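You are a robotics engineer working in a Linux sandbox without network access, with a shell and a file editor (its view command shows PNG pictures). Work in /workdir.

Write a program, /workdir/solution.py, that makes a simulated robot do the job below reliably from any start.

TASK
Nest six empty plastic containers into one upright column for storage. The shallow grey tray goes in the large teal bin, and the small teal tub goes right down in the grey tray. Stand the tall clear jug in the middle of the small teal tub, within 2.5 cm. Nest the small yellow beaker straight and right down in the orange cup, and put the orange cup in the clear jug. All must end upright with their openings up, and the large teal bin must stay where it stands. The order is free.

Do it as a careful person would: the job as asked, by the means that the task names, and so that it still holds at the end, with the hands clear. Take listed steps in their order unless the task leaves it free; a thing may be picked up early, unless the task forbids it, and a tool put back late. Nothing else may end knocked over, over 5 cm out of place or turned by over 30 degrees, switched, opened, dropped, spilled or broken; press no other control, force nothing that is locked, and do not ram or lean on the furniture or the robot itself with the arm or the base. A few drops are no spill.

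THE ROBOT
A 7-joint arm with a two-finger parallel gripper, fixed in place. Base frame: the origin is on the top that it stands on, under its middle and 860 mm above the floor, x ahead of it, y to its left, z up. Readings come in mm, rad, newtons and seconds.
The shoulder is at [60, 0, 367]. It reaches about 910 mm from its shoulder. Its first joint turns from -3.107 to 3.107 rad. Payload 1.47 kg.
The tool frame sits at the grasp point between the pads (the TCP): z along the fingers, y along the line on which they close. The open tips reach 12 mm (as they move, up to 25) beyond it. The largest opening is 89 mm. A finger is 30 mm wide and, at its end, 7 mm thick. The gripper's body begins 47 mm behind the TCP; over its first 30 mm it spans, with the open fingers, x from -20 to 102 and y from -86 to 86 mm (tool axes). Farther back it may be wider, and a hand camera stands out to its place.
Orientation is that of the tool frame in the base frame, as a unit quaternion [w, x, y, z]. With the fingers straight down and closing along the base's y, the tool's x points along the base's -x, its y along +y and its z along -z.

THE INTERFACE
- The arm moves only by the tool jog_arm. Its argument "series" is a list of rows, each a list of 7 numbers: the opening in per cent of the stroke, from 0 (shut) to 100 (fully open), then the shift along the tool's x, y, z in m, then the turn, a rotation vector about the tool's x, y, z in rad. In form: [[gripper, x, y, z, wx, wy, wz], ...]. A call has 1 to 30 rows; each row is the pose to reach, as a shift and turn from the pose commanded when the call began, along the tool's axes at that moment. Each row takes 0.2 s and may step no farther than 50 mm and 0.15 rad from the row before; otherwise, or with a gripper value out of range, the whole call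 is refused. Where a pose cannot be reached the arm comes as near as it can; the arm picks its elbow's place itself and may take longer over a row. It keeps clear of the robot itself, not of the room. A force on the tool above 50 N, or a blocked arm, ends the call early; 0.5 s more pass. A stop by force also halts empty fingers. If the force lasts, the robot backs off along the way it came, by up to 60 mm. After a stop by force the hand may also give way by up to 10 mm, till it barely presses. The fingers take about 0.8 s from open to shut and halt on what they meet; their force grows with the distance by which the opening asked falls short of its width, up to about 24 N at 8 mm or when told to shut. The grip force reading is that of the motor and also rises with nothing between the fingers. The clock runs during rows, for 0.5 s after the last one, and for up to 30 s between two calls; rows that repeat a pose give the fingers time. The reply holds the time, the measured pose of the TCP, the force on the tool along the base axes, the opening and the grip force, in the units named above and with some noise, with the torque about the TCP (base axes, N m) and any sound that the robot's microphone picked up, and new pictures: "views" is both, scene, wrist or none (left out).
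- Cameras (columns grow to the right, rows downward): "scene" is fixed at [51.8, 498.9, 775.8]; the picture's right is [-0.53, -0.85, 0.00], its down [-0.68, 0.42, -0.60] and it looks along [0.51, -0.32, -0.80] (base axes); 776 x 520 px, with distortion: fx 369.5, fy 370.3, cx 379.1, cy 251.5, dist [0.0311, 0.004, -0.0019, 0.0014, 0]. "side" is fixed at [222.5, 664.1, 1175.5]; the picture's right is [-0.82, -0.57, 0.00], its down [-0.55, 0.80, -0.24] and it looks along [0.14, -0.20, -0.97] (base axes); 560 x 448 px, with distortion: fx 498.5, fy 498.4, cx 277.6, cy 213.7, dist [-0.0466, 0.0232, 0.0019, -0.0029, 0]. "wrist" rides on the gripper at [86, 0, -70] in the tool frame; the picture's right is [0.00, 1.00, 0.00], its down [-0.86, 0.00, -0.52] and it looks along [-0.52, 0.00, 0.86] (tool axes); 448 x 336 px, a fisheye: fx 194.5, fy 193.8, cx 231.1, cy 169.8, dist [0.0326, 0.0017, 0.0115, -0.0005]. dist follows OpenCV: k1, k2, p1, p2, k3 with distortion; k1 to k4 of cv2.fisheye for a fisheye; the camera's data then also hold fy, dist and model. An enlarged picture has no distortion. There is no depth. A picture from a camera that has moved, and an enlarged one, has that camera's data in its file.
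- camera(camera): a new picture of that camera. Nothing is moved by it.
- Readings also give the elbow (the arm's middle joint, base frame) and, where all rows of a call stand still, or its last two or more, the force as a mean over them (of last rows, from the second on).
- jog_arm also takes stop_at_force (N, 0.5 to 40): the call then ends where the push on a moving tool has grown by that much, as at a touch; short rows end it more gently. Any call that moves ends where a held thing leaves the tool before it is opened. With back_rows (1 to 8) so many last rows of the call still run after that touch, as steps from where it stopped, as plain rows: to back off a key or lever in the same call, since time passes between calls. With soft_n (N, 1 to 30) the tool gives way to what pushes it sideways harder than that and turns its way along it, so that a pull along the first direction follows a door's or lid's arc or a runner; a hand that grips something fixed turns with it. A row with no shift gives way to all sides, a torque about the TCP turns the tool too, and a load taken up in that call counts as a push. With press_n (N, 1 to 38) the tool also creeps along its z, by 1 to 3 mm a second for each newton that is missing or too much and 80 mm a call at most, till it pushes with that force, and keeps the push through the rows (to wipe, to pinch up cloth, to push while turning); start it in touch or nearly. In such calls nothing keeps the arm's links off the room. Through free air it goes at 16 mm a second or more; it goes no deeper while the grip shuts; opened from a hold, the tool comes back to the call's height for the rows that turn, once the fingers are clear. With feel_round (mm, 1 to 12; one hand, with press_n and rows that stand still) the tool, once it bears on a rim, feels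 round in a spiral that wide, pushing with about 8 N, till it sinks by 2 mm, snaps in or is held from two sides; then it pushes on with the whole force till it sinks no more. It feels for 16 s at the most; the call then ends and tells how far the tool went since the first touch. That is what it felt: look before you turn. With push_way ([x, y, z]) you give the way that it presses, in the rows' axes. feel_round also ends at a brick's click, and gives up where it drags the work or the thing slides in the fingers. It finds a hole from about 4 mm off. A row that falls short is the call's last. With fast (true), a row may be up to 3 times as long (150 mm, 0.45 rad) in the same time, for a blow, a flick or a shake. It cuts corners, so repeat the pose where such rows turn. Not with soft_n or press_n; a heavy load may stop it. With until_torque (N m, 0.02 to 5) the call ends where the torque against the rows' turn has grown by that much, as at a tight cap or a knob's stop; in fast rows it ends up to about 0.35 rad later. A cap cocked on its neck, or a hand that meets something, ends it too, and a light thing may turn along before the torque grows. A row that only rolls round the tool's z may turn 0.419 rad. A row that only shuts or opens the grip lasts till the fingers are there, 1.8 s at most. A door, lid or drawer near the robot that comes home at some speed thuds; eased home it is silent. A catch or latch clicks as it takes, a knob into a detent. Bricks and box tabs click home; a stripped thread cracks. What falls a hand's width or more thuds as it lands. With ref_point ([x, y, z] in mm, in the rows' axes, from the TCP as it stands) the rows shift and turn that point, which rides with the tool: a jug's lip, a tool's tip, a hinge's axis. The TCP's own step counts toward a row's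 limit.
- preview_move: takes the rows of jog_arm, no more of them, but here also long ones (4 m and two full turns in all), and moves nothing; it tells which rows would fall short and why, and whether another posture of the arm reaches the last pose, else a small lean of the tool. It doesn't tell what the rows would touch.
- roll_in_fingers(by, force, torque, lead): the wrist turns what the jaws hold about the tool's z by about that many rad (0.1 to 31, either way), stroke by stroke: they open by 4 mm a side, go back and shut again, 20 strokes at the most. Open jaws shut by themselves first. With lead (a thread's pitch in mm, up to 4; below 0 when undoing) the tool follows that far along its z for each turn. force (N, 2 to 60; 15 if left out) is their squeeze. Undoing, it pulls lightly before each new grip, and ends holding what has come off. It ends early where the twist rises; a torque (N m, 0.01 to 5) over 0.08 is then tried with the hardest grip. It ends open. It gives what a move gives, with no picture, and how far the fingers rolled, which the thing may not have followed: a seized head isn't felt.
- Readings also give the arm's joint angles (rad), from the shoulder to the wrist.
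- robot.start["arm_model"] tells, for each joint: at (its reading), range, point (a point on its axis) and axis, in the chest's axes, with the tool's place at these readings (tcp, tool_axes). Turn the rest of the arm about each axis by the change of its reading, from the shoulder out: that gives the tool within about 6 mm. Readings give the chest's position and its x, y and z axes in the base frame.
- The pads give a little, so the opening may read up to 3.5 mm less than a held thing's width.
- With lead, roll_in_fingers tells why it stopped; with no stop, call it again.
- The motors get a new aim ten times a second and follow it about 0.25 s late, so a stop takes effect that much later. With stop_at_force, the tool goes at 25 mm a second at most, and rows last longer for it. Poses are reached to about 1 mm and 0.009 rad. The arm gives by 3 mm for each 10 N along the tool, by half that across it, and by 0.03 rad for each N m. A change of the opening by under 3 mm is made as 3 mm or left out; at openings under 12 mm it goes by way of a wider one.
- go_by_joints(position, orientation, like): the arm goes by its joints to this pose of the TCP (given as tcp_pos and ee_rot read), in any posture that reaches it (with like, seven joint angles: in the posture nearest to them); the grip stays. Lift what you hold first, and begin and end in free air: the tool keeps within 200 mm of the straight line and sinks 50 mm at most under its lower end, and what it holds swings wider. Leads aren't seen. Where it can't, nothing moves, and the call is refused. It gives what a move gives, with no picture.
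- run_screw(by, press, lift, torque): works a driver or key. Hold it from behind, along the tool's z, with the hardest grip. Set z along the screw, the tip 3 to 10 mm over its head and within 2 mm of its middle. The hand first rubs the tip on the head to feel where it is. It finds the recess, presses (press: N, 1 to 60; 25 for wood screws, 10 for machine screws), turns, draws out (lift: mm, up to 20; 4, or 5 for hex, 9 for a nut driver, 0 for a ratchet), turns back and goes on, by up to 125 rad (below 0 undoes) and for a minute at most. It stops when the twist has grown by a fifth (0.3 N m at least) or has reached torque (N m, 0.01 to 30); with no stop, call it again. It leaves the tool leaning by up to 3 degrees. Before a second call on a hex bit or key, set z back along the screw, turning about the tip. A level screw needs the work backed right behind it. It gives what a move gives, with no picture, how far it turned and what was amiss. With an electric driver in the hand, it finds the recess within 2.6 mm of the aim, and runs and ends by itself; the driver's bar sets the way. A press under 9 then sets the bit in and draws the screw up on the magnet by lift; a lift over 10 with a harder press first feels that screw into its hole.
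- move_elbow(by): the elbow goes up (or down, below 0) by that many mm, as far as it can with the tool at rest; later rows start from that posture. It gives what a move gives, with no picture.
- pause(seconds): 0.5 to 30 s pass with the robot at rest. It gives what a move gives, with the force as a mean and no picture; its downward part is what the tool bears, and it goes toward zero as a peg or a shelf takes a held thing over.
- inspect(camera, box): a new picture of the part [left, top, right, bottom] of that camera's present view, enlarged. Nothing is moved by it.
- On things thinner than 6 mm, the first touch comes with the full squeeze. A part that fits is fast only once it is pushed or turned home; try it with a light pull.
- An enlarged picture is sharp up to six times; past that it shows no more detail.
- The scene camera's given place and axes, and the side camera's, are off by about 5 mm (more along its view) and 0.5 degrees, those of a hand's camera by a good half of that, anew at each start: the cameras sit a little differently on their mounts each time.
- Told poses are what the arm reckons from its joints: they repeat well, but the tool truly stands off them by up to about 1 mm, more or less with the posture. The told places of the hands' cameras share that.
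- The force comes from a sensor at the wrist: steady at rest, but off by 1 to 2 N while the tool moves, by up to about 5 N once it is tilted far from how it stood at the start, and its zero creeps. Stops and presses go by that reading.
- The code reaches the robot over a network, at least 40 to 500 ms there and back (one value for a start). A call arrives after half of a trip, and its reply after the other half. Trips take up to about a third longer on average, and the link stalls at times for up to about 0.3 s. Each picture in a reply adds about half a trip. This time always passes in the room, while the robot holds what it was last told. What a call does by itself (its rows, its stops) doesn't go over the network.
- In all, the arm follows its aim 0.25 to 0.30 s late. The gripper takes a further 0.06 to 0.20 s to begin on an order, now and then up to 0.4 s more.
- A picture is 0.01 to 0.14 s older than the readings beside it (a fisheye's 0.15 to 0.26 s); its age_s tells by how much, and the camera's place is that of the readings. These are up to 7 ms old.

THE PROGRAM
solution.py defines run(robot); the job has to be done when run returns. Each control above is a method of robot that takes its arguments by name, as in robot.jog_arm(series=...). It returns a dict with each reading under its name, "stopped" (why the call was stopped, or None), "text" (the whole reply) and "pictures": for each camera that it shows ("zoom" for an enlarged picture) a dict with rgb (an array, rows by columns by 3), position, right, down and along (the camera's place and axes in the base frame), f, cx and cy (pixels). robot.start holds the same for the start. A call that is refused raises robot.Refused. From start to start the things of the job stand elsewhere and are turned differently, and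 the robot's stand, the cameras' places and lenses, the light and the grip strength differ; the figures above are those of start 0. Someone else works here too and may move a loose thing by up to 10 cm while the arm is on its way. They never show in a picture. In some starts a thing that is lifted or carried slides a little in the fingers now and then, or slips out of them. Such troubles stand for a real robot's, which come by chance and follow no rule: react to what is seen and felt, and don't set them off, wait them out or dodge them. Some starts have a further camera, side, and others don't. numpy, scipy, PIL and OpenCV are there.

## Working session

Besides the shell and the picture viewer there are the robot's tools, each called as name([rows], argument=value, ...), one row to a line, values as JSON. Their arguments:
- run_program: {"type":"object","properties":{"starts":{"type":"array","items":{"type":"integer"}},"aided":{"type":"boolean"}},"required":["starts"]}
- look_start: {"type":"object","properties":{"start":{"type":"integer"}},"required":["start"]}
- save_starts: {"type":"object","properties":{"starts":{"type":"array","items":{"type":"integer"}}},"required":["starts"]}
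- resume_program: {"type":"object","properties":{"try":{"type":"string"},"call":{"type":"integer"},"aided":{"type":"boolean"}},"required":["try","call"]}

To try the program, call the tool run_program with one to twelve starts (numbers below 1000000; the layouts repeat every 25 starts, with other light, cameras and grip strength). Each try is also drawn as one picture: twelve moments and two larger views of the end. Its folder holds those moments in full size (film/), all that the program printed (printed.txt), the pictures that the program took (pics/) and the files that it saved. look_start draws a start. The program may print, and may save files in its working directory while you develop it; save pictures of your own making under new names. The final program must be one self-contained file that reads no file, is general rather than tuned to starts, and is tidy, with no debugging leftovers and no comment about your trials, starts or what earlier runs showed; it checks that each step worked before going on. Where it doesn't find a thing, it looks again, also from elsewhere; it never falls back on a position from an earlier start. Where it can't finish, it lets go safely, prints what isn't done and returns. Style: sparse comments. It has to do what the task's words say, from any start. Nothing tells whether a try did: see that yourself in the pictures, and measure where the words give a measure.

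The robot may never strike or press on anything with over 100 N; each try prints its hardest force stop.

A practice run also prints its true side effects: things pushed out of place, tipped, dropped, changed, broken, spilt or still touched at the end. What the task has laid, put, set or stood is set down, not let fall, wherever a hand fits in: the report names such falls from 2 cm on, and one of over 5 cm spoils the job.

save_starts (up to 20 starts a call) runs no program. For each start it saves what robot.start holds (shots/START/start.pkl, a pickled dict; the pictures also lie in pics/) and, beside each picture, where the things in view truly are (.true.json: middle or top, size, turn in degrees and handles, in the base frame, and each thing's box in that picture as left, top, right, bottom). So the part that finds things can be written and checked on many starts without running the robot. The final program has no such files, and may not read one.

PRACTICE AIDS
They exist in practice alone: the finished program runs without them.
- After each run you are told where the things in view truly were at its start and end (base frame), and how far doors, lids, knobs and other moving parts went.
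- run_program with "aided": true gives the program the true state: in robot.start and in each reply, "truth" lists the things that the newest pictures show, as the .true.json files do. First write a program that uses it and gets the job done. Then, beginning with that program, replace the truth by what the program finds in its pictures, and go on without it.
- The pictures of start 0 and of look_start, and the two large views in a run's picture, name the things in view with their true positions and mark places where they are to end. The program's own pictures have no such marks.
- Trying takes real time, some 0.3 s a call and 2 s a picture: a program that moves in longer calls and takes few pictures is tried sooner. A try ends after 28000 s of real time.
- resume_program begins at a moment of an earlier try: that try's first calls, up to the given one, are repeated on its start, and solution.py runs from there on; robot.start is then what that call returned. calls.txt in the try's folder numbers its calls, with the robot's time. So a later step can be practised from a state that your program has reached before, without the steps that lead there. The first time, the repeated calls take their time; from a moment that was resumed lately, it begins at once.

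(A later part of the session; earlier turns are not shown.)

run_program(starts=[57,67,61,70,14,75,76,77,78,79,80,81], aided=true)

```text
start 57: the program ran to its end; ended at 236 s after 134 calls; force stops 0; side effects: none; picture: runs/022_start57/film.png
truly, at the start (base frame, mm): lotion tray middle [587.0, -655.0, 20.0], turned -43.0 degrees; room caddy middle [636.0, -354.0, 30.0], turned 135.0 degrees; capsule tub middle [421.0, -484.0, 30.0], turned 25.0 degrees; litre jug middle [271.0, -214.0, 75.0], turned 173.0 degrees; small beaker middle [113.0, -180.0, 35.0], turned 175.0 degrees; measuring cup middle [156.0, -303.0, 40.0], turned 111.0 degrees; face cloth middle [365.0, -43.0, 3.0], its own corners [[508.0, -31.0, 3.0], [358.0, 98.0, 3.0], [228.0, -53.0, 3.0], [378.0, -181.0, 3.0]], 100% lying open; open wax tin middle [502.0, -177.0, 7.0], turned 135.0 degrees; table scale tare button middle [579.0, 35.0, 19.0], slid to -0.0 (shut 0.0, open 2.0); snap stud middle [341.0, 159.0, 7.0], turned -42.0 degrees
truly, at the end (base frame, mm): lotion tray middle [637.0, -357.0, 24.0], turned -45.0 degrees; room caddy middle [636.0, -354.0, 30.0], turned 135.0 degrees; capsule tub middle [637.0, -357.0, 38.0], turned -46.0 degrees; litre jug middle [636.0, -360.0, 87.0], turned -176.0 degrees; small beaker middle [631.0, -363.0, 55.0], turned -141.0 degrees; measuring cup middle [631.0, -363.0, 56.0], turned 146.0 degrees; open wax tin middle [502.0, -177.0, 7.0], turned 135.0 degrees; hand towel middle [841.0, -175.0, 3.0], its own corners [[1098.0, -220.0, 3.0], [789.0, 66.0, 3.0], [593.0, -129.0, 3.0], [902.0, -416.0, 3.0]], 100% lying open; table scale tare button middle [579.0, 35.0, 19.0], slid to -0.0 (shut 0.0, open 2.0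); face cloth middle [365.0, -43.0, 3.0], its own corners [[508.0, -31.0, 3.0], [358.0, 98.0, 3.0], [228.0, -53.0, 3.0], [378.0, -181.0, 3.0]], 100% lying open
truly, parts that move: table scale tare button slides from 0 (shut) to 2 (open) mm: -0 at the start, -0 to -0 on the way, -0 at the end

start 67: the program ran to its end; ended at 296 s after 132 calls; force stops 0; side effects: none; picture: runs/022_start67/film.png
truly, at the start (base frame, mm): lotion tray middle [641.0, 624.0, 20.0], turned 55.0 degrees; room caddy middle [389.0, 672.0, 30.0], turned -135.0 degrees; capsule tub middle [478.0, 460.0, 30.0], turned -44.0 degrees; litre jug middle [290.0, 375.0, 75.0], turned -135.0 degrees; small beaker middle [248.0, 169.0, 35.0], turned 151.0 degrees; measuring cup middle [367.0, 264.0, 40.0], turned -52.0 degrees
truly, at the end (base frame, mm): lotion tray middle [371.0, 640.0, 24.0], turned 45.0 degrees; room caddy middle [389.0, 672.0, 30.0], turned -135.0 degrees; capsule tub middle [369.0, 640.0, 38.0], turned 45.0 degrees; litre jug middle [372.0, 641.0, 87.0], turned -136.0 degrees; small beaker middle [381.0, 638.0, 55.0], turned -162.0 degrees; measuring cup middle [381.0, 638.0, 56.0], turned -20.0 degrees; open wax tin middle [212.0, 537.0, 7.0], turned -135.0 degrees; face cloth middle [78.0, 400.0, 3.0], its own corners [[66.0, 543.0, 3.0], [-62.0, 393.0, 3.0], [88.0, 263.0, 3.0], [217.0, 413.0, 3.0]], 100% lying open; table scale tare button middle [1.0, 614.0, 19.0], slid to -0.0 (shut 0.0, open 2.0); hand towel middle [211.0, 876.0, 3.0], its own corners [[255.0, 1133.0, 3.0], [-30.0, 824.0, 3.0], [165.0, 628.0, 3.0], [451.0, 938.0, 3.0]], 100% lying open
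truly, parts that move: table scale tare button slides from 0 (shut) to 2 (open) mm: -0 at the start, -0 to -0 on the way, -0 at the end

start 61: the program ran to its end; ended at 253 s after 134 calls; force stops 0; side effects: none; picture: runs/022_start61/film.png
truly, at the start (base frame, mm): lotion tray middle [542.0, -618.0, 20.0], turned 1.0 degrees; room caddy middle [636.0, -354.0, 30.0], turned 135.0 degrees; capsule tub middle [373.0, -441.0, 30.0], turned -54.0 degrees; litre jug middle [402.0, -252.0, 75.0], turned -57.0 degrees; small beaker middle [202.0, -134.0, 35.0], turned 43.0 degrees; measuring cup middle [173.0, -320.0, 40.0], turned 4.0 degrees
truly, at the end (base frame, mm): lotion tray middle [636.0, -353.0, 24.0], turned -45.0 degrees; room caddy middle [636.0, -354.0, 30.0], turned 135.0 degrees; capsule tub middle [634.0, -352.0, 38.0], turned -45.0 degrees; litre jug middle [636.0, -349.0, 87.0], turned -60.0 degrees; small beaker middle [636.0, -343.0, 55.0], turned 38.0 degrees; measuring cup middle [636.0, -343.0, 56.0], turned 36.0 degrees; open wax tin middle [502.0, -177.0, 7.0], turned 135.0 degrees; hand towel middle [841.0, -175.0, 3.0], its own corners [[1098.0, -220.0, 3.0], [789.0, 66.0, 3.0], [593.0, -129.0, 3.0], [902.0, -416.0, 3.0]], 100% lying open; table scale tare button middle [579.0, 35.0, 19.0], slid to -0.0 (shut 0.0, open 2.0); face cloth middle [365.0, -43.0, 3.0], its own corners [[508.0, -31.0, 3.0], [358.0, 98.0, 3.0], [228.0, -53.0, 3.0], [378.0, -181.0, 3.0]], 100% lying open
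truly, parts that move: table scale tare button slides from 0 (shut) to 2 (open) mm: -0 at the start, -0 to -0 on the way, -0 at the end

start 70: the program ran to its end; ended at 300 s after 137 calls; force stops 0; side effects: none; picture: runs/022_start70/film.png
truly, at the start (base frame, mm): lotion tray middle [896.0, -64.0, 20.0], turned 121.0 degrees; room caddy middle [750.0, 200.0, 30.0], turned -180.0 degrees; capsule tub middle [642.0, -24.0, 30.0], turned -154.0 degrees; litre jug middle [470.0, 60.0, 75.0], turned -180.0 degrees; small beaker middle [251.0, 1.0, 35.0], turned -73.0 degrees; measuring cup middle [449.0, -51.0, 40.0], turned -75.0 degrees
truly, at the end (base frame, mm): lotion tray middle [738.0, 199.0, 24.0], turned 180.0 degrees; room caddy middle [750.0, 200.0, 30.0], turned 180.0 degrees; capsule tub middle [738.0, 199.0, 38.0], turned 180.0 degrees; litre jug middle [739.0, 195.0, 87.0], turned 165.0 degrees; small beaker middle [734.0, 184.0, 55.0], turned -135.0 degrees; measuring cup middle [733.0, 184.0, 56.0], turned -74.0 degrees; open wax tin middle [530.0, 230.0, 7.0], turned -180.0 degrees; hand towel middle [769.0, 471.0, 3.0], its own corners [[982.0, 621.0, 3.0], [561.0, 604.0, 3.0], [561.0, 328.0, 3.0], [982.0, 344.0, 3.0]], 100% lying open; face cloth middle [338.0, 228.0, 3.0], its own corners [[431.0, 337.0, 3.0], [234.0, 322.0, 3.0], [248.0, 124.0, 3.0], [445.0, 139.0, 3.0]], 100% lying open; table scale tare button middle [435.0, 434.0, 19.0], slid to -0.0 (shut 0.0, open 2.0)
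truly, parts that move: table scale tare button slides from 0 (shut) to 2 (open) mm: -0 at the start, -0 to -0 on the way, -0 at the end

start 14: the program ran to its end; ended at 254 s after 134 calls; force stops 0; side effects: none; picture: runs/022_start14/film.png
truly, at the start (base frame, mm): lotion tray middle [905.0, -61.0, 20.0], turned -48.0 degrees; room caddy middle [700.0, 200.0, 30.0], turned 180.0 degrees; capsule tub middle [572.0, -86.0, 30.0], turned -87.0 degrees; litre jug middle [420.0, 60.0, 75.0], turned 180.0 degrees; small beaker middle [271.0, 39.0, 35.0], turned -172.0 degrees; measuring cup middle [412.0, -122.0, 40.0], turned -177.0 degrees; open wax tin middle [480.0, 230.0, 7.0], turned 180.0 degrees; face cloth middle [288.0, 227.0, 3.0], its own corners [[381.0, 337.0, 3.0], [184.0, 322.0, 3.0], [198.0, 124.0, 3.0], [395.0, 139.0, 3.0]], 100% lying open; table scale tare button middle [385.0, 434.0, 19.0], slid to -0.0 (shut 0.0, open 2.0)
truly, at the end (base frame, mm): lotion tray middle [709.0, 200.0, 24.0], turned 0.0 degrees; room caddy middle [700.0, 200.0, 30.0], turned 180.0 degrees; capsule tub middle [702.0, 201.0, 38.0], turned 0.0 degrees; litre jug middle [702.0, 204.0, 87.0], turned -168.0 degrees; small beaker middle [696.0, 215.0, 55.0], turned -178.0 degrees; measuring cup middle [696.0, 215.0, 56.0], turned -133.0 degrees; open wax tin middle [480.0, 230.0, 7.0], turned 180.0 degrees; hand towel middle [719.0, 470.0, 3.0], its own corners [[932.0, 620.0, 3.0], [511.0, 604.0, 3.0], [511.0, 328.0, 3.0], [932.0, 344.0, 3.0]], 100% lying open; table scale tare button middle [385.0, 434.0, 19.0], slid to -0.0 (shut 0.0, open 2.0); face cloth middle [288.0, 227.0, 3.0], its own corners [[381.0, 337.0, 3.0],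 [184.0, 322.0, 3.0], [198.0, 124.0, 3.0], [395.0, 139.0, 3.0]], 100% lying open
truly, parts that move: table scale tare button slides from 0 (shut) to 2 (open) mm: -0 at the start, -0 to -0 on the way, -0 at the end

start 75: the program ran to its end; ended at 255 s after 133 calls; force stops 0; side effects: none; picture: runs/022_start75/film.png
truly, at the start (base frame, mm): lotion tray middle [652.0, 571.0, 20.0], turned 119.0 degrees; room caddy middle [389.0, 672.0, 30.0], turned -135.0 degrees; capsule tub middle [481.0, 424.0, 30.0], turned -135.0 degrees; litre jug middle [315.0, 339.0, 75.0], turned -121.0 degrees; small beaker middle [240.0, 127.0, 35.0], turned -84.0 degrees; measuring cup middle [384.0, 227.0, 40.0], turned -20.0 degrees; open wax tin middle [212.0, 537.0, 7.0], turned -135.0 degrees
truly, at the end (base frame, mm): lotion tray middle [378.0, 654.0, 24.0], turned 45.0 degrees; room caddy middle [389.0, 672.0, 30.0], turned -135.0 degrees; capsule tub middle [378.0, 653.0, 38.0], turned 45.0 degrees; litre jug middle [378.0, 652.0, 87.0], turned -149.0 degrees; small beaker middle [381.0, 646.0, 55.0], turned -121.0 degrees; measuring cup middle [381.0, 646.0, 56.0], turned -30.0 degrees; open wax tin middle [212.0, 537.0, 7.0], turned -135.0 degrees; face cloth middle [78.0, 400.0, 3.0], its own corners [[66.0, 543.0, 3.0], [-62.0, 393.0, 3.0], [88.0, 263.0, 3.0], [216.0, 413.0, 3.0]], 100% lying open; hand towel middle [211.0, 877.0, 3.0], its own corners [[255.0, 1133.0, 3.0], [-31.0, 824.0, 3.0], [165.0, 628.0, 3.0], [451.0, 938.0, 3.0]], 100% lying open; table scale tare button middle [1.0, 614.0, 19.0], slid to -0.0 (shut 0.0, open 2.0)
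truly, parts that move: table scale tare button slides from 0 (shut) to 2 (open) mm: -0 at the start, -0 to -0 on the way, -0 at the end

start 76: the program ran to its end; ended at 250 s after 134 calls; force stops 0; side effects: none; picture: runs/022_start76/film.png
truly, at the start (base frame, mm): lotion tray middle [879.0, -53.0, 20.0], turned -164.0 degrees; room caddy middle [700.0, 200.0, 30.0], turned 180.0 degrees; capsule tub middle [638.0, -20.0, 30.0], turned 78.0 degrees; litre jug middle [420.0, 60.0, 75.0], turned 180.0 degrees; small beaker middle [267.0, -46.0, 35.0], turned 15.0 degrees; measuring cup middle [440.0, -104.0, 40.0], turned 114.0 degrees
truly, at the end (base frame, mm): lotion tray middle [701.0, 200.0, 24.0], turned 180.0 degrees; room caddy middle [700.0, 200.0, 30.0], turned 180.0 degrees; capsule tub middle [701.0, 200.0, 38.0], turned 0.0 degrees; litre jug middle [703.0, 197.0, 87.0], turned -164.0 degrees; small beaker middle [700.0, 203.0, 55.0], turned 58.0 degrees; measuring cup middle [700.0, 203.0, 56.0], turned 162.0 degrees; open wax tin middle [480.0, 230.0, 7.0], turned 180.0 degrees; hand towel middle [719.0, 470.0, 3.0], its own corners [[932.0, 620.0, 3.0], [511.0, 604.0, 3.0], [511.0, 328.0, 3.0], [932.0, 344.0, 3.0]], 100% lying open; table scale tare button middle [385.0, 434.0, 19.0], slid to -0.0 (shut 0.0, open 2.0); face cloth middle [288.0, 227.0, 3.0], its own corners [[381.0, 337.0, 3.0], [184.0, 322.0, 3.0], [198.0, 124.0, 3.0], [395.0, 139.0, 3.0]], 100% lying open
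truly, parts that move: table scale tare button slides from 0 (shut) to 2 (open) mm: -0 at the start, -0 to -0 on the way, -0 at the end

start 77: the program ran to its end; ended at 236 s after 132 calls; force stops 0; side effects: none; picture: runs/022_start77/film.png
truly, at the start (base frame, mm): lotion tray middle [647.0, 554.0, 20.0], turned -140.0 degrees; room caddy middle [353.0, 636.0, 30.0], turned -135.0 degrees; capsule tub middle [486.0, 400.0, 30.0], turned -144.0 degrees; litre jug middle [257.0, 392.0, 75.0], turned 46.0 degrees; small beaker middle [224.0, 277.0, 35.0], turned 57.0 degrees; measuring cup middle [370.0, 266.0, 40.0], turned 52.0 degrees
truly, at the end (base frame, mm): lotion tray middle [323.0, 627.0, 24.0], turned -135.0 degrees; room caddy middle [353.0, 636.0, 30.0], turned -135.0 degrees; capsule tub middle [324.0, 626.0, 38.0], turned -135.0 degrees; litre jug middle [324.0, 626.0, 87.0], turned 32.0 degrees; small beaker middle [333.0, 619.0, 55.0], turned 83.0 degrees; measuring cup middle [333.0, 619.0, 56.0], turned 80.0 degrees; open wax tin middle [177.0, 502.0, 7.0], turned -135.0 degrees; hand towel middle [175.0, 841.0, 3.0], its own corners [[220.0, 1098.0, 3.0], [-66.0, 789.0, 3.0], [129.0, 593.0, 3.0], [415.0, 903.0, 3.0]], 100% lying open; face cloth middle [43.0, 365.0, 3.0], its own corners [[31.0, 508.0, 3.0], [-98.0, 358.0, 3.0], [52.0, 228.0, 3.0], [181.0, 378.0, 3.0]], 100% lying open; table scale tare button middle [-35.0, 579.0, 19.0], slid to -0.0 (shut 0.0, open 2.0)
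truly, parts that move: table scale tare button slides from 0 (shut) to 2 (open) mm: -0 at the start, -0 to -0 on the way, -0 at the end

start 78: the program ran to its end; ended at 347 s after 172 calls; force stops 0; side effects: none; picture: runs/022_start78/film.png
truly, at the start (base frame, mm): lotion tray middle [901.0, -83.0, 20.0], turned 11.0 degrees; room caddy middle [797.0, 201.0, 30.0], turned -176.0 degrees; capsule tub middle [638.0, -14.0, 30.0], turned -1.0 degrees; litre jug middle [429.0, 25.0, 75.0], turned -16.0 degrees; small beaker middle [268.0, -11.0, 35.0], turned 131.0 degrees; measuring cup middle [372.0, -117.0, 40.0], turned 121.0 degrees
truly, at the end (base frame, mm): lotion tray middle [778.0, 196.0, 24.0], turned 3.0 degrees; room caddy middle [797.0, 201.0, 30.0], turned -176.0 degrees; capsule tub middle [779.0, 195.0, 38.0], turned -177.0 degrees; litre jug middle [778.0, 193.0, 87.0], turned -54.0 degrees; small beaker middle [769.0, 185.0, 55.0], turned 101.0 degrees; measuring cup middle [769.0, 185.0, 56.0], turned 100.0 degrees; open wax tin middle [480.0, 230.0, 7.0], turned -180.0 degrees; hand towel middle [719.0, 471.0, 3.0], its own corners [[932.0, 621.0, 3.0], [511.0, 604.0, 3.0], [511.0, 328.0, 3.0], [932.0, 344.0, 3.0]], 100% lying open
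truly, parts that move: table scale tare button slides from 0 (shut) to 2 (open) mm: -0 at the start, -0 to -0 on the way, -0 at the end
Trying again: the fingers did not shut on the beaker.

start 79: the program ran to its end; ended at 393 s after 186 calls; force stops 0; side effects: none; picture: runs/022_start79/film.png
truly, at the start (base frame, mm): lotion tray middle [676.0, 566.0, 20.0], turned -121.0 degrees; room caddy middle [416.0, 658.0, 30.0], turned 44.0 degrees; capsule tub middle [515.0, 412.0, 30.0], turned 119.0 degrees; litre jug middle [320.0, 344.0, 75.0], turned 103.0 degrees; small beaker middle [288.0, 166.0, 35.0], turned 72.0 degrees; measuring cup middle [428.0, 267.0, 40.0], turned -131.0 degrees
truly, at the end (base frame, mm): lotion tray middle [401.0, 643.0, 24.0], turned -137.0 degrees; room caddy middle [416.0, 658.0, 30.0], turned 44.0 degrees; capsule tub middle [402.0, 645.0, 38.0], turned -137.0 degrees; litre jug middle [399.0, 646.0, 87.0], turned 154.0 degrees; small beaker middle [408.0, 649.0, 55.0], turned 123.0 degrees; measuring cup middle [408.0, 649.0, 56.0], turned -58.0 degrees; open wax tin middle [212.0, 537.0, 7.0], turned -135.0 degrees; face cloth middle [78.0, 400.0, 3.0], its own corners [[66.0, 543.0, 3.0], [-62.0, 393.0, 3.0], [88.0, 263.0, 3.0], [216.0, 413.0, 3.0]], 100% lying open; hand towel middle [211.0, 877.0, 3.0], its own corners [[255.0, 1133.0, 3.0], [-31.0, 824.0, 3.0], [165.0, 628.0, 3.0], [451.0, 938.0, 3.0]], 100% lying open
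truly, parts that move: table scale tare button slides from 0 (shut) to 2 (open) mm: -0 at the start, -0 to -0 on the way, -0 at the end
Trying again: the tray is not below the fingers.
Trying again: the load slipped out of the fingers.

start 80: the program ran to its end; ended at 301 s after 161 calls; force stops 0; side effects: none; picture: runs/022_start80/film.png
truly, at the start (base frame, mm): lotion tray middle [636.0, 594.0, 20.0], turned -135.0 degrees; room caddy middle [465.0, 697.0, 30.0], turned 46.0 degrees; capsule tub middle [506.0, 418.0, 30.0], turned 107.0 degrees; litre jug middle [238.0, 316.0, 75.0], turned -135.0 degrees; small beaker middle [286.0, 190.0, 35.0], turned -24.0 degrees; measuring cup middle [389.0, 262.0, 40.0], turned -135.0 degrees
truly, at the end (base frame, mm): lotion tray middle [457.0, 677.0, 24.0], turned -134.0 degrees; room caddy middle [465.0, 697.0, 30.0], turned 46.0 degrees; capsule tub middle [456.0, 678.0, 38.0], turned 46.0 degrees; litre jug middle [454.0, 680.0, 87.0], turned -124.0 degrees; small beaker middle [443.0, 682.0, 55.0], turned -11.0 degrees; measuring cup middle [443.0, 682.0, 56.0], turned -108.0 degrees; open wax tin middle [212.0, 537.0, 7.0], turned -135.0 degrees; hand towel middle [211.0, 877.0, 3.0], its own corners [[255.0, 1133.0, 3.0], [-31.0, 824.0, 3.0], [165.0, 628.0, 3.0], [451.0, 938.0, 3.0]], 100% lying open
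truly, parts that move: table scale tare button slides from 0 (shut) to 2 (open) mm: -0 at the start, -0 to -0 on the way, -0 at the end
Trying again: the tray is not below the fingers.

start 81: the program ran to its end; ended at 246 s after 135 calls; force stops 0; side effects: none; picture: runs/022_start81/film.png
truly, at the start (base frame, mm): lotion tray middle [907.0, -74.0, 20.0], turned 81.0 degrees; room caddy middle [764.0, 193.0, 30.0], turned 7.0 degrees; capsule tub middle [591.0, -75.0, 30.0], turned -73.0 degrees; litre jug middle [374.0, 28.0, 75.0], turned 98.0 degrees; small beaker middle [187.0, -28.0, 35.0], turned -16.0 degrees; measuring cup middle [289.0, -100.0, 40.0], turned -178.0 degrees
truly, at the end (base frame, mm): lotion tray middle [720.0, 196.0, 24.0], turned -173.0 degrees; room caddy middle [764.0, 193.0, 30.0], turned 7.0 degrees; capsule tub middle [718.0, 197.0, 38.0], turned 7.0 degrees; litre jug middle [716.0, 201.0, 87.0], turned 116.0 degrees; small beaker middle [721.0, 195.0, 55.0], turned 20.0 degrees; measuring cup middle [721.0, 195.0, 56.0], turned -124.0 degrees; open wax tin middle [480.0, 230.0, 7.0], turned 180.0 degrees; hand towel middle [719.0, 470.0, 3.0], its own corners [[932.0, 620.0, 3.0], [511.0, 604.0, 3.0], [511.0, 328.0, 3.0], [932.0, 344.0, 3.0]], 100% lying open
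truly, parts that move: table scale tare button slides from 0 (shut) to 2 (open) mm: -0 at the start, -0 to -0 on the way, -0 at the end
```

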